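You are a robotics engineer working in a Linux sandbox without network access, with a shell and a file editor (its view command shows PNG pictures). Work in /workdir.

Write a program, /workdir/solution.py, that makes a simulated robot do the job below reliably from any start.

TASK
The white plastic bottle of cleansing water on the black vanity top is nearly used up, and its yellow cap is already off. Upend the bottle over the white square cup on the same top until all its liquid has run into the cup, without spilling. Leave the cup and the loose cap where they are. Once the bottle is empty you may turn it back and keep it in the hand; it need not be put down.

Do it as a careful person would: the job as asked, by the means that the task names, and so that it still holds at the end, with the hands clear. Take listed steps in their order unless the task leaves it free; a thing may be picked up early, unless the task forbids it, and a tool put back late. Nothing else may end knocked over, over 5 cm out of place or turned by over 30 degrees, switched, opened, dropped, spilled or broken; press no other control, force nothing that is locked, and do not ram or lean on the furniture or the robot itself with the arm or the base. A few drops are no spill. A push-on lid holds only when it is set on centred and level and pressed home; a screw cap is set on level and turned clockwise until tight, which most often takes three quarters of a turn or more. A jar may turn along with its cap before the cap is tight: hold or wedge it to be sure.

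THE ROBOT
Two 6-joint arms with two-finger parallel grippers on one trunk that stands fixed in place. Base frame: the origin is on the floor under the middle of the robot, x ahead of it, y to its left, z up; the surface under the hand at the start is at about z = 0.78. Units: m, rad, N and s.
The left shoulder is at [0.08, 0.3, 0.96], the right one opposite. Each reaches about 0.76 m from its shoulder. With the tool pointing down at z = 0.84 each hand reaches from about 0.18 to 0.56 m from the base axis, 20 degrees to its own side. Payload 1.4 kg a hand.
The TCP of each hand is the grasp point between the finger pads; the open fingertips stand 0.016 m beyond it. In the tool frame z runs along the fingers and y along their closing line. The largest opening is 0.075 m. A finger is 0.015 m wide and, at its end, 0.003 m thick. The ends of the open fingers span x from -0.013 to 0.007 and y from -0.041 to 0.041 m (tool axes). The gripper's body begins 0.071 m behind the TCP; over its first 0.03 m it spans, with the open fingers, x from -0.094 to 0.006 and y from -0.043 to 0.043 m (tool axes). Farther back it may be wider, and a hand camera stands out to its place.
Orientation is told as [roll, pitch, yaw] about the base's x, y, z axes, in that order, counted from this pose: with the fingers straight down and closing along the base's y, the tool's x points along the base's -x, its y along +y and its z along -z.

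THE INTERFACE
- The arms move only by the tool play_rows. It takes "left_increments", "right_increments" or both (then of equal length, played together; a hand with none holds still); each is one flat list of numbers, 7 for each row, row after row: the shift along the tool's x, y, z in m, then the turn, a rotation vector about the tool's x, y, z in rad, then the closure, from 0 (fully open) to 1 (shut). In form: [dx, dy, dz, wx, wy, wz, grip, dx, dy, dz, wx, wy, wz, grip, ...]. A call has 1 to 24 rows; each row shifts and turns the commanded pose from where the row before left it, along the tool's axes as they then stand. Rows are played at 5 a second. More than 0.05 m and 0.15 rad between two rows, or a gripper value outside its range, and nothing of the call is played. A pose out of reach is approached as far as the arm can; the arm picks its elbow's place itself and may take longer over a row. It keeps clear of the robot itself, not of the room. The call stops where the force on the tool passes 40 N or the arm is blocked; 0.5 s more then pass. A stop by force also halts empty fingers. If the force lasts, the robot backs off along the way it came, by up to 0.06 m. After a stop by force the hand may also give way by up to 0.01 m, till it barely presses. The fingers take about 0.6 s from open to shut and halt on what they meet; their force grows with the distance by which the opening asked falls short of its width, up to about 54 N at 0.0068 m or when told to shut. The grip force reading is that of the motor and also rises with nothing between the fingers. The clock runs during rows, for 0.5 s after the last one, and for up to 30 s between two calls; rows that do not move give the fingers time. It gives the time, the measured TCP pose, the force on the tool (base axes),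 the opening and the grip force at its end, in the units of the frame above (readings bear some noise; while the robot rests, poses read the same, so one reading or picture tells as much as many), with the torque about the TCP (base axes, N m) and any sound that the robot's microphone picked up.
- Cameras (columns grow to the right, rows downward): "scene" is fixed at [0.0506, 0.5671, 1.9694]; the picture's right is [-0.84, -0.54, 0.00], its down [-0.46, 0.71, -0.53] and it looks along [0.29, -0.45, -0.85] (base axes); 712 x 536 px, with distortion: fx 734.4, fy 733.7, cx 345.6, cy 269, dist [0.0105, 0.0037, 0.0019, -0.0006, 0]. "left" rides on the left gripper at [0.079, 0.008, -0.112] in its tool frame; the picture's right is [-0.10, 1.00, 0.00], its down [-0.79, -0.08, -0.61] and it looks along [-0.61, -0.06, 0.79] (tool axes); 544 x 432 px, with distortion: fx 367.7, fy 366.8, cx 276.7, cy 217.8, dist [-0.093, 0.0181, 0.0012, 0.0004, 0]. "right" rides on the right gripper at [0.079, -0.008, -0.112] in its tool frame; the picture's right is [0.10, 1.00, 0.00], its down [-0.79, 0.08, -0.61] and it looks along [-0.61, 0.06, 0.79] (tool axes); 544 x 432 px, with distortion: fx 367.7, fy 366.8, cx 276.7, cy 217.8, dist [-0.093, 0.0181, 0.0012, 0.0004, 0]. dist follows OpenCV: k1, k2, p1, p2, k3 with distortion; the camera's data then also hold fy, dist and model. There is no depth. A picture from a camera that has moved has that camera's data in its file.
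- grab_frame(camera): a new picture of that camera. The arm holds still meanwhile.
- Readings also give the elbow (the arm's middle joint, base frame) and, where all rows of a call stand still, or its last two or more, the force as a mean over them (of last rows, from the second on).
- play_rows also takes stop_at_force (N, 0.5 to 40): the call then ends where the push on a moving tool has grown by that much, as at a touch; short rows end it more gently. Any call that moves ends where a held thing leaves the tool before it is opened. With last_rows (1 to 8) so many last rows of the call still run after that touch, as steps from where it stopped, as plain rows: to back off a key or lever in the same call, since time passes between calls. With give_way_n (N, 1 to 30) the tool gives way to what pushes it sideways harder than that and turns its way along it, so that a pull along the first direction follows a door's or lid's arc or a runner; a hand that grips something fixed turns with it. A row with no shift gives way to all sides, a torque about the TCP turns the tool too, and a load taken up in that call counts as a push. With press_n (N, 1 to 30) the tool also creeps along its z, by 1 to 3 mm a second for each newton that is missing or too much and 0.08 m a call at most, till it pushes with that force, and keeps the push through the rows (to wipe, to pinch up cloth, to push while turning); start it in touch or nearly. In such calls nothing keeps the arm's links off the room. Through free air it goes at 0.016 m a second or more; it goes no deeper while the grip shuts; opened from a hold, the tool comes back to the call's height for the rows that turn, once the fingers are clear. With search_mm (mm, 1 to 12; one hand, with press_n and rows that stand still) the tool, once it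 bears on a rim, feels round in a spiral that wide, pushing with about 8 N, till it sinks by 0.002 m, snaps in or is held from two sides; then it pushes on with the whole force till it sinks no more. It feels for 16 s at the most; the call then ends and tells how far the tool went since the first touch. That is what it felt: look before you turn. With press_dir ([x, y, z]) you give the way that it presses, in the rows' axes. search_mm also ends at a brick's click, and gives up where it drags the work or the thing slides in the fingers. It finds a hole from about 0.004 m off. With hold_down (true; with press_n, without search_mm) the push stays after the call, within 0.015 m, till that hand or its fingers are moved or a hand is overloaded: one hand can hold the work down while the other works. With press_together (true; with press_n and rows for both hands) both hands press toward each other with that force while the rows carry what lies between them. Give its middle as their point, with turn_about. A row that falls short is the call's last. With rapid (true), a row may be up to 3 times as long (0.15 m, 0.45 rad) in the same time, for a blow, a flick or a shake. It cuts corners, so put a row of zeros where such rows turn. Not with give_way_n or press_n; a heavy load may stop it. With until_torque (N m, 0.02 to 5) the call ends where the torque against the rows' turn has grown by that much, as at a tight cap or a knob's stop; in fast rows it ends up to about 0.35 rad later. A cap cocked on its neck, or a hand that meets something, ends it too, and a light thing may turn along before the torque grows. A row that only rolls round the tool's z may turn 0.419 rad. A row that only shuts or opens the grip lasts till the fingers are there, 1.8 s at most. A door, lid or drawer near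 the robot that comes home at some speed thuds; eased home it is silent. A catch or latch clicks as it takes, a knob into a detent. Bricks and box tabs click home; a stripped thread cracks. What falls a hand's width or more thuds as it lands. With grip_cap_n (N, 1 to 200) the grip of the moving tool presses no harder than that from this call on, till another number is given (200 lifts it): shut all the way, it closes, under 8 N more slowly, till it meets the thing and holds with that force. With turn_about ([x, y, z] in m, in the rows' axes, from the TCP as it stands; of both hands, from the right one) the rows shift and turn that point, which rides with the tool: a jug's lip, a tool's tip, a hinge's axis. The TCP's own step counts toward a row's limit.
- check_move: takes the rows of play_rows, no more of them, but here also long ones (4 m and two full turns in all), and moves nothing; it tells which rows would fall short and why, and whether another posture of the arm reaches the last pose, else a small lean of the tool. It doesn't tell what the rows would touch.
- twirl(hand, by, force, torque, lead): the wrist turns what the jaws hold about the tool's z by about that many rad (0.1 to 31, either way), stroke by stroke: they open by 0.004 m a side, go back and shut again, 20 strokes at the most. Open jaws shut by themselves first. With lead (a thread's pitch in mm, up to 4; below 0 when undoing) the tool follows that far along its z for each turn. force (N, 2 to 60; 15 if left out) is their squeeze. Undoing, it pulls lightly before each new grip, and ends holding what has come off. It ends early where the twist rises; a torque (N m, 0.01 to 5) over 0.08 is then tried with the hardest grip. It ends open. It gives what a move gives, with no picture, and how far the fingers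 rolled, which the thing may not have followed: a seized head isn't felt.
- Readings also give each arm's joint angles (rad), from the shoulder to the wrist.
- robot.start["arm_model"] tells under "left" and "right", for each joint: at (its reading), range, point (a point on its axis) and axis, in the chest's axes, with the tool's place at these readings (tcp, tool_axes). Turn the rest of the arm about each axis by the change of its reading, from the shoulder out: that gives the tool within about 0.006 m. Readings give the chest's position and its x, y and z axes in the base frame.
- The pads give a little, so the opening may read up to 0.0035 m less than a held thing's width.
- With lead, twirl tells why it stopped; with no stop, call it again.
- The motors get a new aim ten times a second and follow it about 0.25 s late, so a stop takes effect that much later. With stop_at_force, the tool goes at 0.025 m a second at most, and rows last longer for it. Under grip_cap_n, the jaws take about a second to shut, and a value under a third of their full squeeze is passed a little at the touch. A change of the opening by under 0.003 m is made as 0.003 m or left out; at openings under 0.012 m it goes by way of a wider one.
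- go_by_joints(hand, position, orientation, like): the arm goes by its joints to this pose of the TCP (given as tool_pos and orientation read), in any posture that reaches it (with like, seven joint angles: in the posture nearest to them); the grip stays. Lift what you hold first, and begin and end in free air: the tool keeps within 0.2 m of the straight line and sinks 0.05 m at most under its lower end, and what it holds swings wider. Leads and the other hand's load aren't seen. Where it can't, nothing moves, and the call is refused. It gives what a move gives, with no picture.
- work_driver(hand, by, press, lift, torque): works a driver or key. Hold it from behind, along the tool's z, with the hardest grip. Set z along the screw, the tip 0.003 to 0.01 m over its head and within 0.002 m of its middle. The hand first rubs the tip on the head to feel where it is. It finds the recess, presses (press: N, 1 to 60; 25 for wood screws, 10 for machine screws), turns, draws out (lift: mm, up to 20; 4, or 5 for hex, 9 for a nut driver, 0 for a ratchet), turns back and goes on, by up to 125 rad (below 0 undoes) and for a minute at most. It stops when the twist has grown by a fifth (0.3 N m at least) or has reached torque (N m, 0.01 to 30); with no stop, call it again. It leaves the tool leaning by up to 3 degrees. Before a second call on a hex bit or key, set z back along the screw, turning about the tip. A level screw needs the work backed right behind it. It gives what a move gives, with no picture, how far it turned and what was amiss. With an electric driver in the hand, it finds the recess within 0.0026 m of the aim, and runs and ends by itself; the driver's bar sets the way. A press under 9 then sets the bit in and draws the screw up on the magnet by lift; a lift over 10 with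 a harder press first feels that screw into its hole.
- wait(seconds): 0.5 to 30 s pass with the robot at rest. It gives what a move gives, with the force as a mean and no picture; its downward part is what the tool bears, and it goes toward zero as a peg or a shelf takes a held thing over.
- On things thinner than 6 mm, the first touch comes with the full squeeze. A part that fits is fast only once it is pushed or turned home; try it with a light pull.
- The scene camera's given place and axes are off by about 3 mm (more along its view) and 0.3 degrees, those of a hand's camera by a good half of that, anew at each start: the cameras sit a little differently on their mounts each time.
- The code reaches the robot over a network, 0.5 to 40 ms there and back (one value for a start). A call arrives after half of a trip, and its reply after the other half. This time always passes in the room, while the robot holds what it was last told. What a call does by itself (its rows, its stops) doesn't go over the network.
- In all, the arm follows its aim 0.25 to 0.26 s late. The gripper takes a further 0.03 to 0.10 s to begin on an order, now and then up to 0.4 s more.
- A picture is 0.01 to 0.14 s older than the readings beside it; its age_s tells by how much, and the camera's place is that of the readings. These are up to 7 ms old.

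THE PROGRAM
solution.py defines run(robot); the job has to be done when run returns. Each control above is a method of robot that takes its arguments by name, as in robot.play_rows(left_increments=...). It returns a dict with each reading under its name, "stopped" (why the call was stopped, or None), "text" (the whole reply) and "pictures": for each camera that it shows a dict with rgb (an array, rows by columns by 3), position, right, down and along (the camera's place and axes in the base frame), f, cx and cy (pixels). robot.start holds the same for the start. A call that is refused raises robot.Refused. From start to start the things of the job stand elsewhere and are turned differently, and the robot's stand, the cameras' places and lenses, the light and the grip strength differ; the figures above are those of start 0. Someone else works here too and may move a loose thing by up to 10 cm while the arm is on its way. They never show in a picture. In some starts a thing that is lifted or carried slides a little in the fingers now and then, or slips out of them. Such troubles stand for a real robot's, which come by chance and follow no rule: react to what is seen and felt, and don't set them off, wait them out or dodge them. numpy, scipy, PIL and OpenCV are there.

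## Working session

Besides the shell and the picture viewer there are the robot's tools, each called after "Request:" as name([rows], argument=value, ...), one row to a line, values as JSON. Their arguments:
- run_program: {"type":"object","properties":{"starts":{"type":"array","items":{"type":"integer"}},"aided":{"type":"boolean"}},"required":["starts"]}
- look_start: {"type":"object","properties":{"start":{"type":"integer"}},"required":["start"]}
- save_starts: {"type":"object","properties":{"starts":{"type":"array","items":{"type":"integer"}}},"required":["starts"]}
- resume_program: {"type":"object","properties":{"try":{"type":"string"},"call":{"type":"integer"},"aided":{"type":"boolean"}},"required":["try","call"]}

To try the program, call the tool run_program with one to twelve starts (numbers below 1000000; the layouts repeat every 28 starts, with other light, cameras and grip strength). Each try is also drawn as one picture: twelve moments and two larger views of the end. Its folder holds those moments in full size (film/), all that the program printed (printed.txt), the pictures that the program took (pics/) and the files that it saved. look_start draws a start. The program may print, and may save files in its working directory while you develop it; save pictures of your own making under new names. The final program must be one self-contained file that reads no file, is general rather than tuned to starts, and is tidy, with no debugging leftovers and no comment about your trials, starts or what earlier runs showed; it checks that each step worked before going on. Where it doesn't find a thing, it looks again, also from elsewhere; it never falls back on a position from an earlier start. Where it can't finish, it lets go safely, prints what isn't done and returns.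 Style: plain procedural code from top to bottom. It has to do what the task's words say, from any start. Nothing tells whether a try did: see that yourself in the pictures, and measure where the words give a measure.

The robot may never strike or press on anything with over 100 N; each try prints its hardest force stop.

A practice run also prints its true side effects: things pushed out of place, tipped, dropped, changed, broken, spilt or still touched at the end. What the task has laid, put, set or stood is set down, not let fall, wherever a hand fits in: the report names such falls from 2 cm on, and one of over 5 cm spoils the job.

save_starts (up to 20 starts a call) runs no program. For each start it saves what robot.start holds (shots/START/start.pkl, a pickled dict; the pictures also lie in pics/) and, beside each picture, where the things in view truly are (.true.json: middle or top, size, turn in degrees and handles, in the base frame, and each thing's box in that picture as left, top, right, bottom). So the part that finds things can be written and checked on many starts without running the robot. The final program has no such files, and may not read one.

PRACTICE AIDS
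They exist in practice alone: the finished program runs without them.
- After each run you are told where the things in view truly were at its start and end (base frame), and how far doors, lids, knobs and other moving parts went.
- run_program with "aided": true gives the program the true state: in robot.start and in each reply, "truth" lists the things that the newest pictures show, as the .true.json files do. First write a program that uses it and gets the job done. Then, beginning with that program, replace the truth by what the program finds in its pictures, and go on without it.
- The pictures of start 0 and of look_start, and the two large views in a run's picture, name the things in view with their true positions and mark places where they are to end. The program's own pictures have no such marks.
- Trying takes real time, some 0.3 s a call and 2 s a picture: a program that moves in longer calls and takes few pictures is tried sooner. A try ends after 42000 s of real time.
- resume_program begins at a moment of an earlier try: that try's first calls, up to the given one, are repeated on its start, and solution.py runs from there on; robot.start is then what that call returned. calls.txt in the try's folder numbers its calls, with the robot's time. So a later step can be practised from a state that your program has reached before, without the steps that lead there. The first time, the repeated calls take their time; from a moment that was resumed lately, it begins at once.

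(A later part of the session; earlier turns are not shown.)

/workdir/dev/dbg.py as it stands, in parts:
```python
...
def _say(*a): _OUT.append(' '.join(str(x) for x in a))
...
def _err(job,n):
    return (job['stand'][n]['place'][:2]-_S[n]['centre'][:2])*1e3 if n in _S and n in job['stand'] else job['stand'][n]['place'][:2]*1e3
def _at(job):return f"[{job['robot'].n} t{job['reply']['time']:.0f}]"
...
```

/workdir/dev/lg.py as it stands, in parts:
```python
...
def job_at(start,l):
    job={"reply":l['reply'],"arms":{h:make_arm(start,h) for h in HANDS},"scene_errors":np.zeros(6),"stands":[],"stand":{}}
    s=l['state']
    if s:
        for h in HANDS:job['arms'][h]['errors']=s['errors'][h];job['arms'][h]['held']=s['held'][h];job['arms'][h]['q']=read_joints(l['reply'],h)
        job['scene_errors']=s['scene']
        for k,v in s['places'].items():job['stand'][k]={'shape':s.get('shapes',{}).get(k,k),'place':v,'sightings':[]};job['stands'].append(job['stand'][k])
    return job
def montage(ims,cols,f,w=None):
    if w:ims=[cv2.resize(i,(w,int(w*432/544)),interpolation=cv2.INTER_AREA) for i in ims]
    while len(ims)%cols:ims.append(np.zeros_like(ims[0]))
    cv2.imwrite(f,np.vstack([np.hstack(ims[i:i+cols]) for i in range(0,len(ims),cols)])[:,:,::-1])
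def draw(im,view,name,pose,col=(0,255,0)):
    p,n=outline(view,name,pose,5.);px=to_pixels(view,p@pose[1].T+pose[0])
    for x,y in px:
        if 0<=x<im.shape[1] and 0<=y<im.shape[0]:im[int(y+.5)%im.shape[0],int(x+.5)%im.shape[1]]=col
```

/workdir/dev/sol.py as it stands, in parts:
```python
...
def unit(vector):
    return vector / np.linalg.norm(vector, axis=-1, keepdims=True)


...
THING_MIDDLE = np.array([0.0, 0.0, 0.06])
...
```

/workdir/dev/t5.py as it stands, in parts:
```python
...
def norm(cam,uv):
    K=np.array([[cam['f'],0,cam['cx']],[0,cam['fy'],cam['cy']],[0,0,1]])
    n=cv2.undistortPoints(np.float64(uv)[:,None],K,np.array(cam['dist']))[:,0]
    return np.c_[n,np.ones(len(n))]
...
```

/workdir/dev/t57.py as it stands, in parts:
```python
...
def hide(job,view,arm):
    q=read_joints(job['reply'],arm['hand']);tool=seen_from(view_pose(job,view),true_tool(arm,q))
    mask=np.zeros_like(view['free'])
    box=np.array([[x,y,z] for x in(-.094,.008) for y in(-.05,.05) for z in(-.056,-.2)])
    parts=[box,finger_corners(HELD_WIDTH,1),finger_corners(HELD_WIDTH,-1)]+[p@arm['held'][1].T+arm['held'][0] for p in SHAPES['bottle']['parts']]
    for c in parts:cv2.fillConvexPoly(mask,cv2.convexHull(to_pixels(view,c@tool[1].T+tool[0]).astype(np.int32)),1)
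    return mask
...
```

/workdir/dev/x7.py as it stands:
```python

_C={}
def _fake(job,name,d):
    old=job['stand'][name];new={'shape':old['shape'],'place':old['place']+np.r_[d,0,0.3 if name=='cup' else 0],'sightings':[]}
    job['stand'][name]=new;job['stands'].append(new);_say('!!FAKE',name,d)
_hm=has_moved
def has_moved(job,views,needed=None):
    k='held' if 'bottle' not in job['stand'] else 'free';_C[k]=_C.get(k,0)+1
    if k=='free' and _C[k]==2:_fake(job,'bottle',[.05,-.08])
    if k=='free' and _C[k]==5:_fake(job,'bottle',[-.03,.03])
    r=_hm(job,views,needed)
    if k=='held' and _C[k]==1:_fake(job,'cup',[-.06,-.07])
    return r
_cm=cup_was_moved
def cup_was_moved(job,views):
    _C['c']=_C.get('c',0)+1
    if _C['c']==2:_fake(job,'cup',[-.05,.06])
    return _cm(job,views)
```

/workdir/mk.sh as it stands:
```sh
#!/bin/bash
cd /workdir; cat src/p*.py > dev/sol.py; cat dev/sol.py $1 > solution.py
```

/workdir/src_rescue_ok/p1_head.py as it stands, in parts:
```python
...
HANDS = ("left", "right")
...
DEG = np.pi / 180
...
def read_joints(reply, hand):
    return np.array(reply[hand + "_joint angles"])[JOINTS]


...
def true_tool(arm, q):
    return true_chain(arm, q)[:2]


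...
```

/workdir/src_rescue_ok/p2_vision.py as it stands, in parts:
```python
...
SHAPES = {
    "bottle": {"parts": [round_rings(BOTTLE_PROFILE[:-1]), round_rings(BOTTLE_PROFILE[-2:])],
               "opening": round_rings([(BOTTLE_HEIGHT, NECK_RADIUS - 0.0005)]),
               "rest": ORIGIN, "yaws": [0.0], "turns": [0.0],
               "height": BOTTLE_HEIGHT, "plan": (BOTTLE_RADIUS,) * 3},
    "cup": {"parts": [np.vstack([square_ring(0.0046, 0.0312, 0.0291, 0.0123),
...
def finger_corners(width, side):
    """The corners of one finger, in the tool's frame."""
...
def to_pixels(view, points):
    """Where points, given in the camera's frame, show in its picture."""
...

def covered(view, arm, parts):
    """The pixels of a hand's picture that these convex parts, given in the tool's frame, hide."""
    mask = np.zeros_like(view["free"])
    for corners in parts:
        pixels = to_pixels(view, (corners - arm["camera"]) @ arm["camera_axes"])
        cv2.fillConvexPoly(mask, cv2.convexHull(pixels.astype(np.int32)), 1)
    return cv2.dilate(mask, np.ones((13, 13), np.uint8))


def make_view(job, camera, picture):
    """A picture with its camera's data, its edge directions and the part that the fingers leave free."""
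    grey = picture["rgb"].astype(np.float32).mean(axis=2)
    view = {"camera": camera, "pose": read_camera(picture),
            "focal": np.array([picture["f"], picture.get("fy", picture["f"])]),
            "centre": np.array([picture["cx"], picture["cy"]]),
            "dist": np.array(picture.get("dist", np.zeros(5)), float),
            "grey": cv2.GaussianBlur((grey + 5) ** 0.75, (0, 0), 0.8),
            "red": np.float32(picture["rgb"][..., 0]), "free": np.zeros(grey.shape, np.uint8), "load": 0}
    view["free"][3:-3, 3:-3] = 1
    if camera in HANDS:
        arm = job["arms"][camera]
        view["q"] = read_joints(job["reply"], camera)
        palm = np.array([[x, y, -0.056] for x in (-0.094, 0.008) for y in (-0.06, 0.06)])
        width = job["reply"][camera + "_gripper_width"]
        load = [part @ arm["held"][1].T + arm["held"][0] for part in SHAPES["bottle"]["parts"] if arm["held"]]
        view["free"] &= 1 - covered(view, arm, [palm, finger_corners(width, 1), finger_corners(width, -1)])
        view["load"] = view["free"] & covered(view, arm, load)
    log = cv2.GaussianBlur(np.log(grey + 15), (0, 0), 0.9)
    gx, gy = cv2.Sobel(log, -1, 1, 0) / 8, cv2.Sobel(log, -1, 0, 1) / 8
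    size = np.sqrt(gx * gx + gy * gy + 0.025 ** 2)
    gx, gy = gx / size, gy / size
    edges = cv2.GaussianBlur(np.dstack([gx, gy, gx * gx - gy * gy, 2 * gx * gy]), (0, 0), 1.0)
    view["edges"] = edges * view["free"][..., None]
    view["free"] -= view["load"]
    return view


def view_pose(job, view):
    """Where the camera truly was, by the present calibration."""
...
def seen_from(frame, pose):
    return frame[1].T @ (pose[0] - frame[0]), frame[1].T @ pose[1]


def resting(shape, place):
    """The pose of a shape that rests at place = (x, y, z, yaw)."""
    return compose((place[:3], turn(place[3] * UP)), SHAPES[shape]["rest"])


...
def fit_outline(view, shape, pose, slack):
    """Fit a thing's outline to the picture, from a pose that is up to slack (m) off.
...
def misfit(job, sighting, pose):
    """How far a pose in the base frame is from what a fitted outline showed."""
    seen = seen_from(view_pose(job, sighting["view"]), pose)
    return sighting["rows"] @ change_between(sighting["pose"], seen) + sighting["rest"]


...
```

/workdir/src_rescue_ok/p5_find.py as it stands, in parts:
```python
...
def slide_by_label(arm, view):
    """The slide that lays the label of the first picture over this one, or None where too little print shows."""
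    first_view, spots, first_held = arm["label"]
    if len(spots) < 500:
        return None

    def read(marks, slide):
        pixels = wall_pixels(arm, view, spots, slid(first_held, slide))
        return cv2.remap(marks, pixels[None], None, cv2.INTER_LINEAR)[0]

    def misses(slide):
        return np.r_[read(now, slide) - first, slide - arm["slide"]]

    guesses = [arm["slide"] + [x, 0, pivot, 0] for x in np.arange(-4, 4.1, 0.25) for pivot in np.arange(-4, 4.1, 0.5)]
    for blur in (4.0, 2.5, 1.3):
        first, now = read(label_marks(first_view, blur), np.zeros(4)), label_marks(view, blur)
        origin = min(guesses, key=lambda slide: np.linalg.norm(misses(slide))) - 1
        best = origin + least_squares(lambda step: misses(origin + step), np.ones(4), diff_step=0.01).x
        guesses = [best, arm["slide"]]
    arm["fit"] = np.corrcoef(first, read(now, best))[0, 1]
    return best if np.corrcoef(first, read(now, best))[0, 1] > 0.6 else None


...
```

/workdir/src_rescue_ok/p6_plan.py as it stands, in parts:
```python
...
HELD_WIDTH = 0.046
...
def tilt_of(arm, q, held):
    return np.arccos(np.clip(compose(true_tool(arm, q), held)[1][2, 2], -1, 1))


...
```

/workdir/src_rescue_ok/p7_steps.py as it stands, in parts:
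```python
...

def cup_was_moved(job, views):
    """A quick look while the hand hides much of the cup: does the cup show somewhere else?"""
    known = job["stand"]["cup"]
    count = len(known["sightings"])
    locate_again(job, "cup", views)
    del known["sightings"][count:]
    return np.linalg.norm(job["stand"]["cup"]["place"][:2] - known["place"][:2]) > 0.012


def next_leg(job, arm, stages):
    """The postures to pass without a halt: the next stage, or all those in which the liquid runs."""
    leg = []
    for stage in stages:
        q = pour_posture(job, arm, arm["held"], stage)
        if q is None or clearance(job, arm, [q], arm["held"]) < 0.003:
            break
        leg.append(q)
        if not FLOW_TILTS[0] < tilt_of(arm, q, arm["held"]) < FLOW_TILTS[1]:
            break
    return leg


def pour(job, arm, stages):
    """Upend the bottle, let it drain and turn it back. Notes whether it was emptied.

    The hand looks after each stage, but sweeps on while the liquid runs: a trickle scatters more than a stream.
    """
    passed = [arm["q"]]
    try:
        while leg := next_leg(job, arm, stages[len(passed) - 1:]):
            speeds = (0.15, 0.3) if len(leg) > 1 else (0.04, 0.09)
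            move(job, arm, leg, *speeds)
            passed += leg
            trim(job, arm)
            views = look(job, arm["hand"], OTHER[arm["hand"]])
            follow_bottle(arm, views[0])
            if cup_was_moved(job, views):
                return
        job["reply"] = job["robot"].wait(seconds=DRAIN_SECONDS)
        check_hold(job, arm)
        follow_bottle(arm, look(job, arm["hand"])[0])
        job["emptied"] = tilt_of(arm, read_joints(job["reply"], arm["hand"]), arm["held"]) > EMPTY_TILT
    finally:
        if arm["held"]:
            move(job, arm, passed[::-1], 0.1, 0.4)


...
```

View /workdir/pics/v.png

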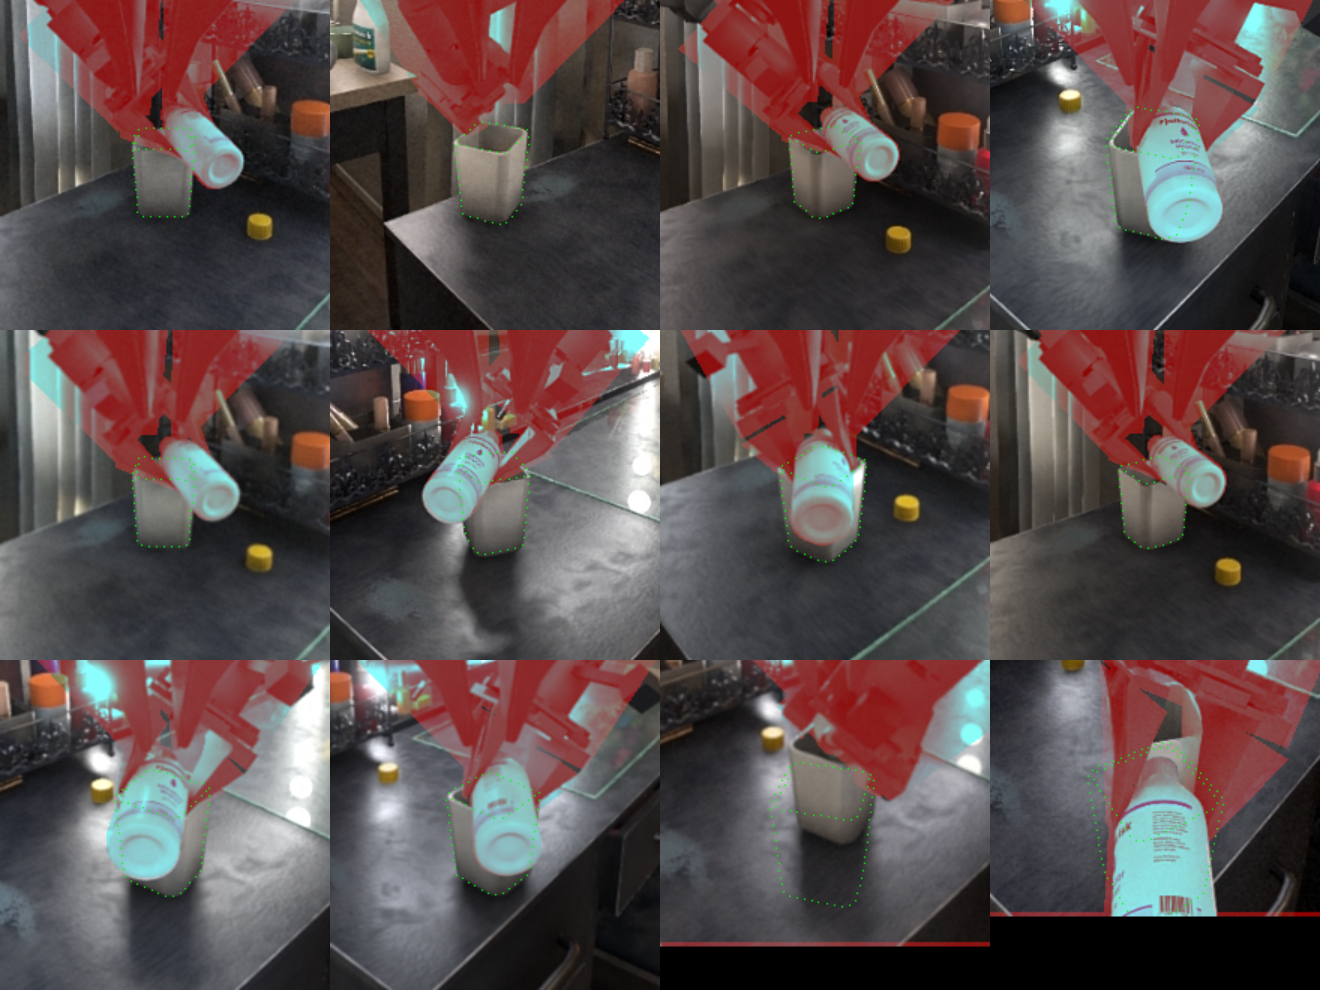

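```bash
cd /workdir && python - <<'E'
def sub(f,a,b):
    s=open(f).read();assert s.count(a)==1,(f,a,s.count(a));open(f,'w').write(s.replace(a,b))
f='src/p2_vision.py'
sub(f,'''def covered(view, arm, parts):
    """The pixels of a hand's picture that these convex parts, given in the tool's frame, hide."""
    mask = np.zeros_like(view["free"])
    for corners in parts:
        pixels = to_pixels(view, (corners - arm["camera"]) @ arm["camera_axes"])
        cv2.fillConvexPoly(mask, cv2.convexHull(pixels.astype(np.int32)), 1)
    return cv2.dilate(mask, np.ones((13, 13), np.uint8))
''','''def load_parts(arm):
    """The corners of the held bottle's parts, in the tool's frame."""
    return [part @ arm["held"][1].T + arm["held"][0] for part in SHAPES["bottle"]["parts"] if arm["held"]]


def covered(view, camera, parts, margin=6):
    """The pixels that these convex parts hide from a camera, whose pose is given in the parts' frame."""
    mask = np.zeros_like(view["free"])
    for corners in parts:
        pixels = to_pixels(view, (corners - camera[0]) @ camera[1])
        cv2.fillConvexPoly(mask, cv2.convexHull(pixels.astype(np.int32)), 1)
    return cv2.dilate(mask, np.ones((2 * margin + 1,) * 2, np.uint8))
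''')
sub(f,'''        width = job["reply"][camera + "_gripper_width"]
        load = [part @ arm["held"][1].T + arm["held"][0] for part in SHAPES["bottle"]["parts"] if arm["held"]]
        view["free"] &= 1 - covered(view, arm, [palm, finger_corners(width, 1), finger_corners(width, -1)])
        view["load"] = view["free"] & covered(view, arm, load)
''','''        width, mount = job["reply"][camera + "_gripper_width"], (arm["camera"], arm["camera_axes"])
        view["free"] &= 1 - covered(view, mount, [palm, finger_corners(width, 1), finger_corners(width, -1)])
        view["load"] = view["free"] & covered(view, mount, load_parts(arm))
''')
f='src/p7_steps.py'
s=open(f).read();i=s.index('def cup_was_moved');j=s.index('def next_leg')
open(f,'w').write(s[:i]+'''def cup_is_gone(job, arm, view):
    """Whether the other hand's view shows no cup in that part of its place which this hand doesn't hide."""
    body = np.array(list(itertools.product((-0.094, 0.008), (-0.05, 0.05), (-0.056, -0.2))))
    parts = [body, finger_corners(HELD_WIDTH, 1), finger_corners(HELD_WIDTH, -1), *load_parts(arm)]
    camera, tool = view_pose(job, view), true_tool(arm, read_joints(job["reply"], arm["hand"]))
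    free = view["free"] & (1 - covered(view, seen_from(tool, camera), parts, 0))
    cup = resting("cup", job["stand"]["cup"]["place"])
    fit = fit_outline({**view, "free": free, "edges": view["edges"] * free[..., None]}, "cup",
                      seen_from(camera, cup), 0.008)
    arm["cupfit"] = fit and (fit["score"], fit["shown"], np.linalg.norm(misfit(job, fit, cup)))
    return fit is not None and fit["score"] < 0.3


'''+s[j:])
sub(f,'if cup_was_moved(job, views):','if cup_is_gone(job, arm, views[1]):')
E
./mk.sh; cat > dev/t58.py <<'E'
import sys,glob,os;sys.path.insert(0,'/workdir/dev')
from lg import *
np.set_printoptions(precision=2,suppress=True,linewidth=220)
for d in sorted(glob.glob('/workdir/runs/0[12][0-9]_*')):
    d=os.path.basename(d)
    if d<'014' or d[:3] in('015','016','024','025'):continue
    start,L=load(d);pre=[];post=[];fake=[]
    if d[:3]=='026':start=load('023_start63')[0]
    for l in L:
        s=l['state'];c=l['camera']
        h=[h for h in HANDS if s and s['held'][h] is not None]
        if not h or c in(h[0],'scene'):continue
        job=job_at(start,l);arm=job['arms'][h[0]];t=tilt_of(arm,arm['q'],arm['held'])/DEG
        if t<60:continue
        v=make_view(job,c,l['picture']);cup_is_gone(job,arm,v)
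        (pre if t<90 else post).append(arm['cupfit'] or (np.nan,)*3)
        if 70<t<90:
            p=job['stand']['cup']['place'].copy();r=[]
            for a in range(0,360,60):
                job['stand']['cup']['place']=p+.025*np.r_[np.cos(a*DEG),np.sin(a*DEG),0,0];cup_is_gone(job,arm,v);r.append(arm['cupfit'] or (np.nan,)*3)
            fake=r
    f=lambda x:'' if not len(x) else f"min {np.nanmin(np.array(x)[:,0]):.2f} shown {np.nanmin(np.array(x)[:,1]):.2f} mis {np.nanmax(np.array(x)[:,2]):.1f} none {int(np.isnan(np.array(x)[:,0]).sum())}"
    print(d,'pre',f(pre),'| post',f(post),'| 25mm',' '.join(f'{a:.2f}/{c:.0f}' for a,b,c in fake))
E
python dev/t58.py 2>&1 | grep -v Warn
```

```text
014_start30 pre min 0.47 shown 0.37 mis 1.9 none 0 | post min 0.48 shown 0.44 mis 1.5 none 0 | 25mm 0.21/3 0.21/6 0.16/3 0.00/3 nan/nan nan/nan
014_start31 pre min 0.79 shown 0.54 mis 1.0 none 0 | post min 0.82 shown 0.74 mis 1.2 none 0 | 25mm 0.82/7 0.83/5 0.18/3 0.14/4 0.83/5 0.18/3
014_start33 pre min 0.52 shown 0.48 mis 1.6 none 0 | post min 0.43 shown 0.45 mis 2.1 none 0 | 25mm 0.27/6 0.08/4 0.17/6 0.32/1 nan/nan 0.52/6
014_start36 pre min 0.73 shown 0.95 mis 0.8 none 0 | post min 0.78 shown 0.43 mis 0.6 none 1 | 25mm 0.79/8 0.79/4 0.09/3 0.51/9 0.78/4 0.11/3
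014_start38 pre min 0.77 shown 0.93 mis 1.0 none 0 | post min 0.75 shown 0.38 mis 1.0 none 1 | 25mm 0.74/10 0.78/5 0.26/5 0.25/5 0.78/6 0.26/6
014_start39 pre  | post  | 25mm 
014_start43 pre min 0.81 shown 0.92 mis 6.3 none 0 | post min 0.81 shown 0.47 mis 1.3 none 1 | 25mm 0.81/8 0.82/4 0.22/2 0.22/3 0.81/4 0.14/2
014_start44 pre min 0.68 shown 0.48 mis 1.5 none 0 | post min 0.70 shown 0.59 mis 1.7 none 0 | 25mm 0.16/3 0.49/2 0.03/3 0.08/2 0.67/6 0.06/4
017_start44 pre min 0.82 shown 0.52 mis 1.1 none 0 | post min 0.73 shown 0.43 mis 1.4 none 0 | 25mm 0.17/3 0.81/5 0.07/4 0.07/3 0.83/6 0.11/2
018_start26 pre min 0.84 shown 0.58 mis 1.4 none 0 | post min 0.84 shown 0.66 mis 1.6 none 0 | 25mm 0.15/2 0.85/4 0.34/5 0.14/2 0.86/4 0.08/1
018_start36 pre min 0.77 shown 0.92 mis 0.6 none 0 | post min 0.78 shown 0.43 mis 1.8 none 2 | 25mm 0.80/8 0.80/4 0.12/2 0.44/7 0.80/4 0.13/2
018_start39 pre min 0.42 shown 0.52 mis 1.5 none 0 | post min 0.46 shown 0.67 mis 1.4 none 0 | 25mm 0.05/2 0.17/2 0.49/5 0.24/5 0.14/1 0.53/5
018_start43 pre min 0.35 shown 0.91 mis 4.1 none 0 | post min 0.80 shown 0.41 mis 1.6 none 1 | 25mm 0.84/8 0.84/5 0.27/5 0.26/5 0.83/4 0.17/3
018_start44 pre min 0.82 shown 0.52 mis 1.5 none 0 | post min 0.68 shown 0.45 mis 1.6 none 0 | 25mm 0.15/3 0.85/5 0.09/4 0.07/3 0.85/6 0.14/2
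018_start7 pre min 0.80 shown 0.53 mis 0.9 none 0 | post min 0.77 shown 0.61 mis 1.2 none 0 | 25mm 0.27/4 0.79/5 0.08/2 0.20/4 0.82/5 0.13/4
019_start36 pre min 0.76 shown 0.92 mis 0.8 none 0 | post min 0.79 shown 0.40 mis 0.7 none 1 | 25mm 0.79/8 0.79/4 0.10/2 0.48/10 0.80/4 0.09/1
019_start43 pre min 0.82 shown 0.92 mis 1.4 none 0 | post min 0.80 shown 0.39 mis 1.4 none 1 | 25mm 0.82/7 0.82/5 0.31/6 0.26/5 0.83/4 0.18/2
019_start44 pre min 0.82 shown 0.49 mis 1.3 none 0 | post min 0.71 shown 0.37 mis 1.6 none 0 | 25mm 0.13/3 0.86/5 nan/nan 0.06/3 0.86/6 0.15/2
019_start7 pre min 0.80 shown 0.49 mis 0.9 none 0 | post min 0.81 shown 0.61 mis 1.3 none 0 | 25mm 0.28/5 0.83/5 0.21/5 0.18/4 0.82/4 0.07/1
020_start36 pre min 0.80 shown 0.92 mis 0.9 none 0 | post min 0.83 shown 0.37 mis 1.2 none 1 | 25mm 0.20/5 0.82/4 0.23/5 0.07/3 0.83/4 0.13/3
020_start43 pre min 0.82 shown 0.93 mis 1.7 none 0 | post min 0.81 shown 0.41 mis 1.6 none 1 | 25mm 0.82/8 0.82/5 0.33/5 0.35/4 0.82/4 0.17/3
021_start35 pre min 0.81 shown 0.50 mis 0.9 none 0 | post min 0.83 shown 1.00 mis 0.5 none 0 | 25mm 0.83/7 0.83/5 0.04/1 0.19/4 0.82/5 0.11/2
021_start37 pre  | post  | 25mm 
021_start46 pre min 0.69 shown 0.91 mis 1.4 none 0 | post min 0.70 shown 0.44 mis 1.2 none 2 | 25mm 0.22/7 0.71/4 0.10/2 0.53/8 0.52/6 0.07/2
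021_start48 pre min 0.83 shown 0.90 mis 0.9 none 0 | post min 0.85 shown 0.41 mis 0.8 none 1 | 25mm 0.86/8 0.86/4 0.16/4 0.15/4 0.86/5 0.20/5
021_start54 pre min 0.82 shown 0.54 mis 1.8 none 0 | post min 0.80 shown 1.00 mis 0.7 none 0 | 25mm 0.29/3 0.86/4 0.08/4 0.11/2 0.86/5 0.04/1
021_start55 pre min 0.56 shown 0.41 mis 1.8 none 0 | post min 0.53 shown 0.80 mis 1.8 none 0 | 25mm 0.16/4 0.15/6 0.57/7 nan/nan nan/nan nan/nan
022_start35 pre min 0.76 shown 0.45 mis 1.1 none 0 | post min 0.80 shown 0.86 mis 0.8 none 0 | 25mm 0.82/10 0.83/5 0.15/5 0.14/4 0.82/4 0.14/4
022_start37 pre min 0.75 shown 0.95 mis 0.8 none 0 | post min 0.78 shown 0.36 mis 1.5 none 0 | 25mm 0.76/8 0.76/4 0.45/7 0.47/5 0.76/4 0.20/4
023_start63 pre  | post  | 25mm 
026_start63 pre min 0.78 shown 1.00 mis 0.9 none 0 | post min 0.78 shown 0.44 mis 1.0 none 0 | 25mm 0.79/7 0.78/5 0.29/5 0.29/4 0.78/4 0.16/2
027_start91 pre min 0.82 shown 0.48 mis 1.0 none 0 | post min 0.01 shown 0.93 mis 3.2 none 0 | 25mm 0.81/10 0.83/5 0.04/1 0.15/4 0.83/4 0.22/5
028_start58 pre min 0.16 shown 0.89 mis 8.5 none 0 | post min -0.00 shown 0.50 mis 6.2 none 3 | 25mm 0.15/4 0.13/4 0.05/4 -0.02/2 0.02/4 0.07/3
028_start69 pre min 0.02 shown 0.93 mis 4.8 none 0 | post min 0.69 shown 0.41 mis 0.8 none 1 | 25mm 0.13/3 0.71/4 0.03/3 0.55/8 0.69/4 0.08/3
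028_start73 pre min 0.08 shown 0.38 mis 8.3 none 2 | post min 0.03 shown 0.49 mis 8.7 none 1 | 25mm 0.02/2 0.04/2 nan/nan nan/nan nan/nan nan/nan
```

```bash
cd /workdir && cat > dev/t59.py <<'E'
import sys,glob,os;sys.path.insert(0,'/workdir/dev')
from lg import *
for d in ('014_start43','018_start43'):
    start,L=load(d);T=open(f'/workdir/runs/{d}/out.txt').read()
    for l in L:
        s=l['state'];c=l['camera']
        h=[h for h in HANDS if s and s['held'][h] is not None]
        if not h or c in(h[0],'scene'):continue
        job=job_at(start,l);arm=job['arms'][h[0]];t=tilt_of(arm,arm['q'],arm['held'])/DEG
        if t<60:continue
        v=make_view(job,c,l['picture']);cup_is_gone(job,arm,v)
        if arm['cupfit'] and (arm['cupfit'][2]>2.5 or arm['cupfit'][0]<.45):print(d,l['n'],round(t),np.round(arm['cupfit'],2),s['places']['cup'],l['truth']['cup']['centre'],[x[:110] for x in T.split('\n') if x.startswith((f"[{l['n']} ",f"[{l['n']+1} "))])
E
python dev/t59.py
```

```text
014_start43 173 62 [0.81 1.   6.32] [0.62225569 0.14465641 0.78010382 2.07251898] [0.633, 0.13, 0.826] ['[174 t255] H tilt 62 lip [ -4.   16.3 136.9] miss 1.4 slid [0. 0.] 0.2 w 45.6  TRUE 62 rel [ 11.6 -10.9   0.6]', '[174 t255]  locate cup #5 l0.79/5.3 r0.83/3.0 s0.51/2.2 0.6s']
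018_start43 46 67 [0.35 1.   4.08] [0.6196648  0.14799297 0.78109673 0.4925879 ] [0.633, 0.13, 0.826] ['[47 t67] H tilt 67 lip [ -2.3   5.7 129.7] miss 1.5 slid [0.  0.1] 0.2 fit 0.92 w 46.0  TRUE 66 rel [ 14.2 -12', '[47 t67]  locate cup #3 l0.93/5.0 r0.82/3.5 s0.49/2.3 0.6s']
```

```bash
cd /workdir && python - <<'E'
def sub(f,a,b):
    s=open(f).read();assert s.count(a)==1,(f,a,s.count(a));open(f,'w').write(s.replace(a,b))
f='src/p7_steps.py'
sub(f,'''    arm["cupfit"] = fit and (fit["score"], fit["shown"], np.linalg.norm(misfit(job, fit, cup)))
    return fit is not None and fit["score"] < 0.3
''','''    return fit is not None and (fit["score"] < 0.3 or np.linalg.norm(misfit(job, fit, cup)) > 3.5)
''')
sub('src/p5_find.py','''    arm["fit"] = np.corrcoef(first, read(now, best))[0, 1]
''','')
sub('dev/dbg.py','_PL=[]','''_sl=slide_by_label
def slide_by_label(arm,view):
    r=_sl(arm,view);arm['fit']=float(r is not None);return r
_cg=cup_is_gone
def cup_is_gone(job,arm,view):
    r=_cg(job,arm,view)
    if r:_say('!!CUP GONE',_at(job),_err(job,'cup'))
    return r
_PL=[]''')
s=open('dev/x7.py').read()
s=s.replace('_cm=cup_was_moved\ndef cup_was_moved(job,views):','_cm=cup_is_gone\ndef cup_is_gone(job,arm,view):').replace('_cm(job,views)','_cm(job,arm,view)')
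s=s.replace("    if k=='free' and _C[k]==5:_fake(job,'bottle',[-.03,.03])\n",'')
open('dev/x7.py','w').write(s)
E
./mk.sh; cat dev/sol.py dev/dbg.py dev/x7.py dev/x3.py > solution.py; python -c "import solution"
```

```text
(no output)
```

Request:
run_program(starts=[58,73], aided=true)

```text
start 58: the program ran to its end; ended at 168 s after 120 calls; force stops 0; side effects: none; picture: runs/029_start58/film.png
truly, at the start (base frame, m): micellar water bottle middle [0.62, -0.068, 0.846], turned -66.0 degrees; square cup middle [0.535, 0.054, 0.826], turned -164.0 degrees; contour palette lid middle [0.463, -0.325, 0.662], turned to -0.0 degrees (shut 0.0, open 130.0); wide vanity drawer middle [0.522, -0.257, 0.682], slid to 0.024 (shut 0.0, open 0.281); glass plate middle [0.607, -0.409, 0.782], turned -88.0 degrees; blush palette lid middle [0.454, -0.175, 0.662], turned to -0.0 degrees (shut 0.0, open 130.0); top vanity drawer middle [0.542, 0.082, 0.653], slid to 0.0 (shut 0.0, open 0.281); end vanity drawer middle [0.548, -0.624, 0.682], slid to 0.0 (shut 0.0, open 0.281); mirror colour key middle [0.797, -0.37, 0.789], slid to -0.0 (shut 0.0, open 0.002); lid middle [0.69, 0.01, 0.789], turned -90.0 degrees; mirror power key middle [0.797, -0.406, 0.789], slid to -0.0 (shut 0.0, open 0.002); concealer tube cap middle [0.796, 0.156, 0.913], turned -90.0 degrees; mirror dimmer key middle [0.797, -0.442, 0.789], slid to -0.0 (shut 0.0, open 0.002); concealer tube middle [0.796, 0.126, 0.866], turned -90.0 degrees; wedge perfume bottle middle [0.817, -0.182, 0.822], turned -90.0 degrees
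truly, at the end (base frame, m): micellar water bottle middle [0.621, -0.063, 0.969], turned -59.0 degrees; square cup middle [0.535, 0.054, 0.826], turned -164.0 degrees; serum cap middle [0.79, -0.039, 0.906], turned -90.0 degrees; night cream cap middle [0.794, 0.011, 0.891], turned -90.0 degrees; trinket box middle [0.825, -0.017, 0.996], turned -90.0 degrees; lid middle [0.69, 0.01, 0.789], turned -90.0 degrees; trinket box lid middle [0.825, -0.017, 1.029], turned to -0.0 degrees (shut 0.0, open 95.0); serum bottle middle [0.79, -0.039, 0.857], turned -90.0 degrees; night cream jar middle [0.794, 0.011, 0.852], turned -90.0 degrees; cuticle oil cap middle [0.816, -0.141, 0.864], turned -90.0 degrees; blush stick cap middle [0.796, 0.077, 0.897], turned -90.0 degrees; toner cap middle [0.852, -0.018, 0.939], turned -90.0 degrees; eye pencil middle [0.798, 0.106, 1.026], turned -90.0 degrees; lip gloss middle [0.834, 0.048, 1.024], turned -90.0 degrees; pencil tub middle [0.825, 0.079, 1.007], turned -90.0 degrees; lash case lid middle [0.817, -0.099, 0.818], turned to -0.0 degrees (shut 0.0, open 100.0)
truly, parts that move: contour palette lid turns from 0 (shut) to 130 (open) degrees: -0 at the start, -0 to -0 on the way, -0 at the end; wide vanity drawer slides from 0 (shut) to 281 (open) mm: 24 at the start, 24 to 24 on the way, 24 at the end; blush palette lid turns from 0 (shut) to 130 (open) degrees: -0 at the start, -0 to -0 on the way, -0 at the end; top vanity drawer slides from 0 (shut) to 281 (open) mm: 0 at the start, 0 to 0 on the way, 0 at the end; end vanity drawer slides from 0 (shut) to 281 (open) mm: 0 at the start, 0 to 0 on the way, 0 at the end; mirror colour key slides from 0 (shut) to 2 (open) mm: -0 at the start, -0 to -0 on the way, -0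 at the end; mirror power key slides from 0 (shut) to 2 (open) mm: -0 at the start, -0 to -0 on the way, -0 at the end; mirror dimmer key slides from 0 (shut) to 2 (open) mm: -0 at the start, -0 to -0 on the way, -0 at the end
Done: the bottle was upended over the cup and has drained.

start 73: the program ran to its end; ended at 665 s after 372 calls; force stops 0; side effects: none; picture: runs/029_start73/film.png
truly, at the start (base frame, m): micellar water bottle middle [0.632, -0.061, 0.846], turned -158.0 degrees; square cup middle [0.433, 0.104, 0.826], turned -36.0 degrees; wide vanity drawer middle [0.472, -0.257, 0.682], slid to 0.024 (shut 0.0, open 0.281); glass plate middle [0.557, -0.409, 0.782], turned -88.0 degrees; contour palette lid middle [0.413, -0.325, 0.662], turned to -0.0 degrees (shut 0.0, open 130.0); blush palette lid middle [0.404, -0.175, 0.662], turned to -0.0 degrees (shut 0.0, open 130.0); top vanity drawer middle [0.492, 0.082, 0.653], slid to 0.0 (shut 0.0, open 0.281); foundation cap middle [0.742, 0.208, 0.911], turned -90.0 degrees; foundation bottle middle [0.742, 0.208, 0.862], turned -90.0 degrees; mirror colour key middle [0.747, -0.37, 0.789], slid to -0.0 (shut 0.0, open 0.002); concealer tube cap middle [0.746, 0.156, 0.913], turned -90.0 degrees; mirror power key middle [0.747, -0.406, 0.789], slid to -0.0 (shut 0.0, open 0.002); lid middle [0.64, 0.01, 0.789], turned -90.0 degrees; mirror dimmer key middle [0.747, -0.442, 0.789], slid to -0.0 (shut 0.0, open 0.002); wedge perfume bottle middle [0.767, -0.182, 0.822], turned -90.0 degrees; concealer tube middle [0.746, 0.126, 0.866], turned -90.0 degrees
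truly, at the end (base frame, m): micellar water bottle middle [0.633, -0.048, 0.847], turned -171.0 degrees; square cup middle [0.433, 0.104, 0.826], turned -36.0 degrees; glass plate middle [0.557, -0.409, 0.782], turned -88.0 degrees; wide vanity drawer middle [0.472, -0.257, 0.682], slid to 0.024 (shut 0.0, open 0.281); contour palette lid middle [0.413, -0.325, 0.662], turned to -0.0 degrees (shut 0.0, open 130.0)
truly, parts that move: wide vanity drawer slides from 0 (shut) to 281 (open) mm: 24 at the start, 24 to 24 on the way, 24 at the end; contour palette lid turns from 0 (shut) to 130 (open) degrees: -0 at the start, -0 to -0 on the way, -0 at the end; blush palette lid turns from 0 (shut) to 130 (open) degrees: -0 at the start, -0 to -0 on the way, -0 at the end; top vanity drawer slides from 0 (shut) to 281 (open) mm: 0 at the start, 0 to 0 on the way, 0 at the end; mirror colour key slides from 0 (shut) to 2 (open) mm: -0 at the start, -0 to -0 on the way, -0 at the end; mirror power key slides from 0 (shut) to 2 (open) mm: -0 at the start, -0 to -0 on the way, -0 at the end; mirror dimmer key slides from 0 (shut) to 2 (open) mm: -0 at the start, -0 to -0 on the way, -0 at the end; end vanity drawer slides from 0 (shut) to 281 (open) mm: 0 at the start, 0 to 0 on the way, 0 at the end
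Trouble: the bottle slipped out of the fingers|Trouble: the bottle could not be upended far enough|Trouble: the bottle could not be upended far enough|Trouble: the bottle could not be upended far enough|Not done: the bottle has not been emptied into the cup.
```

```bash
cd /workdir && grep -v "settled\|locate\|rack\|adjust" runs/029_start73/out.txt | sed 's/array//g; s/ \+/ /g' | cut -c1-140 | head -48
```

```text
[21 t26] GRASP right 0 20 5.7
!!FAKE bottle [0.05, -0.08]
[34 t56] GRASP right 0 20 5.7
!!STOP 58 stopped in row 6 (right hand): the held thing left the tool; the commanded pose is now the measured one []
PRINT Trouble: the bottle slipped out of the fingers
[82 t119] GRASP right 0 20 5.7
[108 t165] H tilt 1 lip [ 205.1 -153.2 152.8] miss 6.4 slid [0. 0.] 0.0 fit 1.00 w 46.2 TRUE 1 rel [-0.6 -1.9 2. ]
!!FAKE cup [-0.06, -0.07]
[113 t174] H tilt 63 lip [ -1.4 -12.8 135. ] miss 2.0 slid [-0. 0.] 0.0 fit 1.00 w 46.2 TRUE 64 rel [60.4 69.5 0.5]
[118 t185] H tilt 67 lip [-12.5 3.2 133.1] miss 0.4 slid [-0. 0.] -0.0 fit 1.00 w 46.2 TRUE 67 rel [3. 3.4 2.9]
[118 t185] POUR [ 54. -22.9 43.2 0. ] [ 54. -78.5 114. 0. ] 17
[121 t192] H tilt 67 lip [-10.2 4.5 55.7] miss 5.0 slid [-0. 0.] 0.0 fit 1.00 w 46.2 TRUE 67 rel [1.3 2.2 1.5]
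[124 t196] H tilt 74 lip [-13.6 3.2 43.8] miss 2.2 slid [-0. 0.] 0.0 fit 1.00 w 46.2 TRUE 73 rel [1.1 2.4 1.4]
!!FAKE cup [-0.05, 0.06]
!!CUP GONE [124 t196] [-47.4 59.1]
[128 t199] H tilt 68 lip [ 36.9 -58.1 125.7] miss 5.6 slid [-0. 0.] 0.0 fit 1.00 w 46.2 TRUE 67 rel [ 52.3 -58.7 2.4]
[132 t205] H tilt 68 lip [-12.9 3. 129.1] miss 1.8 slid [-0. 0.] 0.0 fit 1.00 w 46.2 TRUE 67 rel [-0.5 0.5 1.7]
[132 t205] POUR [ 54. -22.9 43.2 0. ] [ 54. -78.5 114. 0. ] 17
[135 t212] H tilt 68 lip [-11.9 3.6 53.7] miss 2.9 slid [-0. 0.] 0.0 fit 1.00 w 46.2 TRUE 67 rel [-0.5 1. 1.2]
!!CUP GONE [135 t212] [ 3.1 -0.3]
[139 t215] H tilt 68 lip [-12.7 2.8 126.9] miss 4.4 slid [0. 0.] 0.0 fit 1.00 w 46.2 TRUE 67 rel [-0.4 0.9 2.2]
[144 t222] H tilt 68 lip [-12.7 2.6 129.9] miss 1.2 slid [0. 0.] 0.0 fit 1.00 w 46.2 TRUE 67 rel [-1.3 0.8 1.2]
[144 t222] POUR [ 54. -22.9 43.2 0. ] [ 54. -78.5 114. 0. ] 17
[147 t230] H tilt 68 lip [-12.3 4.3 55. ] miss 4.2 slid [0. 0.] 0.0 fit 1.00 w 46.2 TRUE 67 rel [-0.9 1.5 1.4]
[150 t233] H tilt 74 lip [-11.9 3.2 43.6] miss 1.9 slid [0. 0.] 0.0 fit 1.00 w 46.2 TRUE 73 rel [-0.4 1.2 1.4]
!!CUP GONE [150 t233] [ 2.6 -0.3]
PRINT Trouble: the bottle could not be upended far enough
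[152 t236] H tilt 68 lip [-10.9 2.3 125.4] miss 5.8 slid [0. 0.] 0.0 fit 1.00 w 46.2 TRUE 67 rel [0.4 0.8 2.1]
[181 t280] GRASP right 0 20 5.7
[203 t336] H tilt 1 lip [ 206.8 -149.9 145.8] miss 12.8 slid [1.5 0.5] -0.8 fit 1.00 w 46.2 TRUE 1 rel [ 0.2 -0.2 1.9]
[210 t349] H tilt 67 lip [-12.9 3.5 131. ] miss 2.7 slid [ 2.2 -0.5] -0.7 fit 1.00 w 45.6 TRUE 67 rel [-0.3 2.4 2.8]
[210 t349] POUR [ 54. -22.9 43.2 0. ] [ 54. -78.5 114. 0. ] 17
[213 t359] H tilt 67 lip [-12.1 3.1 61.7] miss 8.4 slid [ 2.2 -0.5] -0.8 fit 1.00 w 45.6 TRUE 66 rel [-0.3 2.4 1. ]
[216 t363] H tilt 73 lip [-14.4 4.3 48.5] miss 2.2 slid [ 2.2 -0.6] -0.9 fit 1.00 w 45.6 TRUE 73 rel [-1.5 2.7 1.2]
!!CUP GONE [216 t363] [ 3.7 -0.8]
[220 t365] H tilt 67 lip [-15.7 -1. 128.1] miss 6.1 slid [ 2.6 -1.2] -1.6 fit 1.00 w 45.2 TRUE 67 rel [0.2 1.8 1.6]
[224 t373] H tilt 67 lip [-13.6 2.3 133.1] miss 1.3 slid [ 2.6 -1.2] -1.6 fit 1.00 w 45.2 TRUE 66 rel [-0.6 2.3 0.3]
[224 t373] POUR [ 54. -22.9 43.2 0. ] [ 54. -78.5 114. 0. ] 17
[227 t382] H tilt 67 lip [-11.9 4.6 56.3] miss 3.3 slid [ 2.5 -1.2] -1.7 fit 1.00 w 45.2 TRUE 66 rel [-0.9 2.4 -0.5]
[230 t386] H tilt 72 lip [-11.9 3.7 49.6] miss 1.6 slid [ 2.5 -1.2] -1.8 fit 1.00 w 45.2 TRUE 71 rel [-0.7 2.5 -0.1]
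!!CUP GONE [230 t386] [ 3.3 -0.7]
[234 t389] H tilt 65 lip [-11.9 1.2 128.2] miss 6.7 slid [ 2.6 -1. ] -3.9 fit 1.00 w 44.9 TRUE 65 rel [-0.1 2.7 0.8]
[241 t399] H tilt 65 lip [-12.7 3. 127.3] miss 8.2 slid [ 2.7 -1.2] -4.2 fit 1.00 w 44.9 TRUE 64 rel [-0. 2.8 0.5]
[241 t399] POUR [ 54. -22.9 43.2 0. ] [ 54. -78.5 114. 0. ] 17
[244 t408] H tilt 64 lip [-12.8 4.2 60. ] miss 4.6 slid [ 2.6 -1.2] -4.3 fit 1.00 w 44.9 TRUE 64 rel [-0.8 2.5 -0.4]
[247 t412] H tilt 70 lip [-13.6 5.8 51.6] miss 1.7 slid [ 2.6 -1.2] -4.3 fit 1.00 w 44.9 TRUE 70 rel [-0.7 2.8 0.2]
!!CUP GONE [247 t412] [ 3. -0.7]
PRINT Trouble: the bottle could not be upended far enough
```

```bash
cd /workdir && cat > dev/t60.py <<'E'
import sys,glob,os;sys.path.insert(0,'/workdir/dev')
from lg import *
import sol
np.set_printoptions(precision=2,suppress=True,linewidth=220)
start,L=load(sys.argv[1]);ims=[];R={}
_f=sol.fit_outline
def ff(v,s,p,k):R['v'],R['p']=v,p;R['f']=_f(v,s,p,k);return R['f']
sol.fit_outline=ff
for l in L:
    if l['n'] not in eval(sys.argv[2]):continue
    s=l['state'];c=l['camera'];h=[h for h in HANDS if s['held'][h] is not None]
    job=job_at(start,l);arm=job['arms'][h[0]];v=make_view(job,c,l['picture']);g=sol.cup_is_gone(job,arm,v);f=R['f']
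    print(l['n'],c,g,f and (round(f['score'],2),round(f['shown'],2),np.linalg.norm(misfit(job,f,resting('cup',s['places']['cup']))).round(1)))
    im=np.ascontiguousarray(l['picture']['rgb']).copy();im[R['v']['free']==0,0]=140;P=R['p'];draw(im,v,'cup',P)
    if f:draw(im,v,'cup',f['pose'],(255,255,0))
    x,y=to_pixels(v,P[0]+P[1]@THING_MIDDLE).astype(int);ims.append(cv2.resize(cv2.copyMakeBorder(im,110,110,110,110,0)[y:y+220,x:x+220][::-1,::-1],(440,440)))
montage(ims,3,'/workdir/pics/v.png')
E
python dev/t60.py 029_start73 "[121,135,147,150,216,247]"
```

```text
121 left False (np.float64(0.66), np.float64(0.67), np.float64(3.3))
135 left True (np.float64(0.65), np.float64(0.68), np.float64(3.6))
147 left False (np.float64(0.59), np.float64(0.69), np.float64(2.0))
150 left True (np.float64(0.68), np.float64(0.61), np.float64(3.7))
216 left True (np.float64(0.7), np.float64(0.61), np.float64(3.7))
247 left True (np.float64(0.72), np.float64(0.59), np.float64(3.6))
```

View /workdir/pics/v.png

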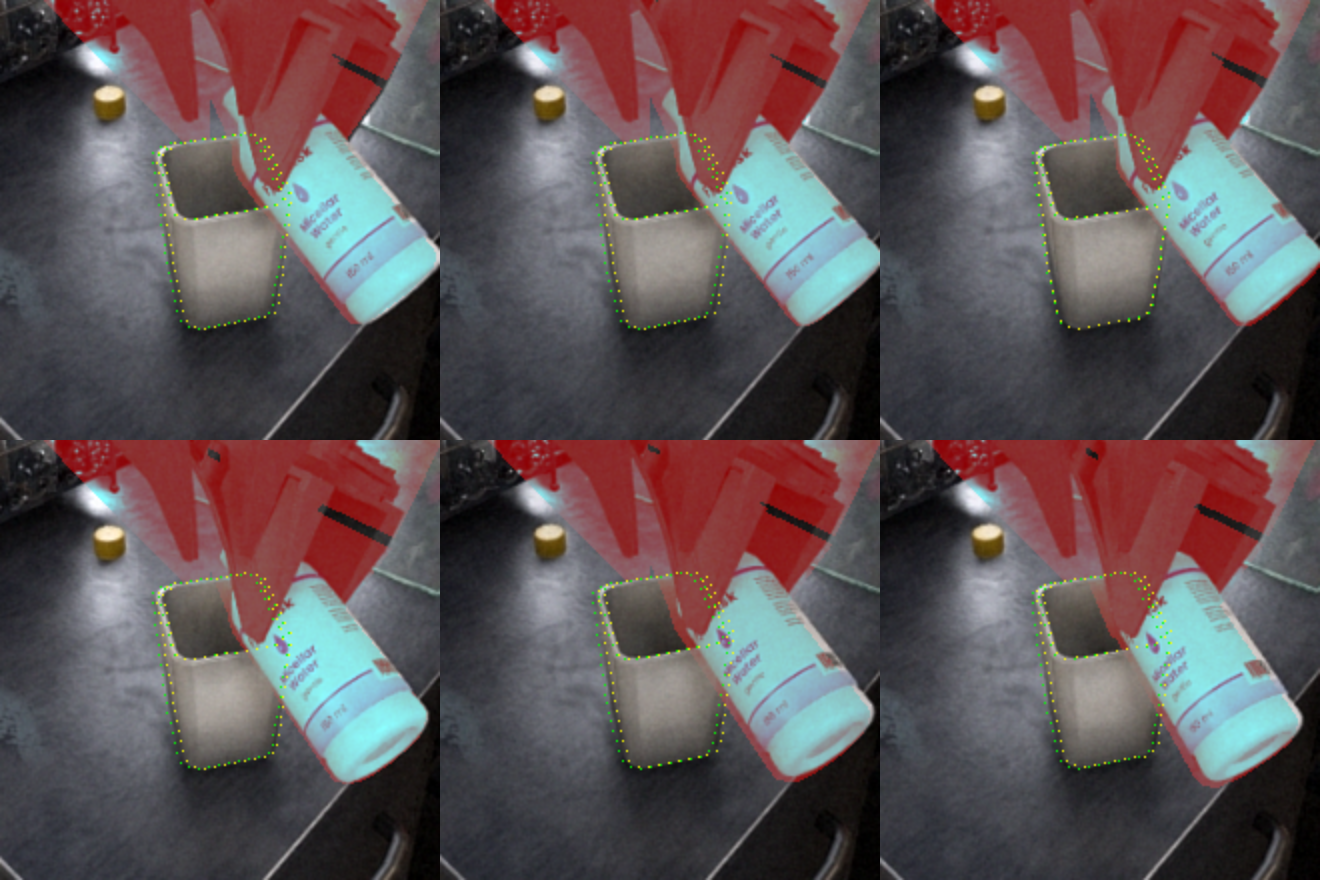

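```bash
cd /workdir && python - <<'E'
def sub(f,a,b):
    s=open(f).read();assert s.count(a)==1,(f,a,s.count(a));open(f,'w').write(s.replace(a,b))
f='src/p7_steps.py'
sub(f,'''    cup = resting("cup", job["stand"]["cup"]["place"])
    fit = fit_outline({**view, "free": free, "edges": view["edges"] * free[..., None]}, "cup",
                      seen_from(camera, cup), 0.008)
    return fit is not None and (fit["score"] < 0.3 or np.linalg.norm(misfit(job, fit, cup)) > 3.5)
''','''    cup = seen_from(camera, resting("cup", job["stand"]["cup"]["place"]))
    fit = fit_outline({**view, "free": free, "edges": view["edges"] * free[..., None]}, "cup", cup, 0.008)
    if fit is None:
        return False
    expected, seen = (foot + axes @ THING_MIDDLE for foot, axes in (cup, fit["pose"]))
    return fit["score"] < 0.3 or np.linalg.norm(np.cross(unit(seen), expected)) > 0.007
''')
sub(f,'''            if cup_is_gone(job, arm, views[1]):
                return
''','''            if not cup.get("rechecked") and cup_is_gone(job, arm, views[1]):
                cup["rechecked"] = True
                return
''')
sub(f,'''    passed = [arm["q"]]
''','''    cup, passed = job["stand"]["cup"], [arm["q"]]
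''')
sub(f,'''    The hand looks after each stage, but sweeps on while the liquid runs: a trickle scatters more than a stream.
''','''    The hands look after each stage, but not while the liquid runs: a trickle scatters more than a stream.
    Where the cup seems gone, the bottle is turned back for a full look, which then has the last word.
''')
E
./mk.sh; cat > dev/t58.py <<'E'
import sys,glob,os;sys.path.insert(0,'/workdir/dev')
from lg import *
import sol
R={};_f=sol.fit_outline
def ff(v,s,p,k):R['p']=p;R['f']=_f(v,s,p,k);return R['f']
sol.fit_outline=ff
def m():
    f=R['f']
    if not f:return np.nan,np.nan
    e,s=(a+b@THING_MIDDLE for a,b in (R['p'],f['pose']));return f['score'],1e3*np.linalg.norm(np.cross(unit(s),e))
tot=[]
for d in sorted(glob.glob('/workdir/runs/0[12][0-9]_*')):
    d=os.path.basename(d)
    if d<'014' or d[:3] in('015','016','024','025','026'):continue
    start,L=load(d);ok=[];fake=[]
    for l in L:
        s=l['state'];c=l['camera']
        h=[h for h in HANDS if s and s['held'][h] is not None]
        if not h or c in(h[0],'scene'):continue
        job=job_at(start,l);arm=job['arms'][h[0]];t=tilt_of(arm,arm['q'],arm['held'])/DEG
        if t<60 or np.linalg.norm(s['places']['cup'][:2]-l['truth']['cup']['centre'][:2])>.009:continue
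        v=make_view(job,c,l['picture']);sol.cup_is_gone(job,arm,v);ok.append(m())
        if 70<t<78:
            p=job['stand']['cup']['place'].copy()
            for a in range(0,360,60):
                job['stand']['cup']['place']=p+.025*np.r_[np.cos(a*DEG),np.sin(a*DEG),0,0];tot.append(sol.cup_is_gone(job,arm,v))
    if ok:print(d[:3]+d[9:],f"{np.nanmin(np.array(ok)[:,0]):.2f}/{np.nanmax(np.array(ok)[:,1]):.1f}",end='; ')
print('\n25 mm moves caught',np.mean(tot),len(tot))
E
python dev/t58.py
```

```text
01430 0.47/2.2; 01431 0.79/1.5; 01433 0.43/2.3; 01436 0.73/0.8; 01438 0.75/1.5; 01443 0.81/3.1; 01444 0.68/2.9; 01744 0.73/1.9; 01826 0.84/1.6; 01836 0.77/0.9; 01839 0.42/3.2; 01843 0.80/3.6; 01844 0.68/2.5; 0187 0.77/0.6; 01936 0.76/0.9; 01943 0.80/2.6; 01944 0.71/2.0; 0197 0.80/1.8; 02036 0.80/0.8; 02043 0.81/3.0; 02135 0.81/1.0; 02146 0.69/2.9; 02148 0.83/1.3; 02154 0.80/1.0; 02155 0.53/2.6; 02235 0.76/1.2; 02237 0.75/2.0; 02791 0.82/1.4; 02858 0.55/2.0; 02869 0.63/2.0; 02873 0.66/2.6; 02958 0.45/1.8; 02973 0.56/3.8; 
25 mm moves caught 0.9666666666666667 330
```

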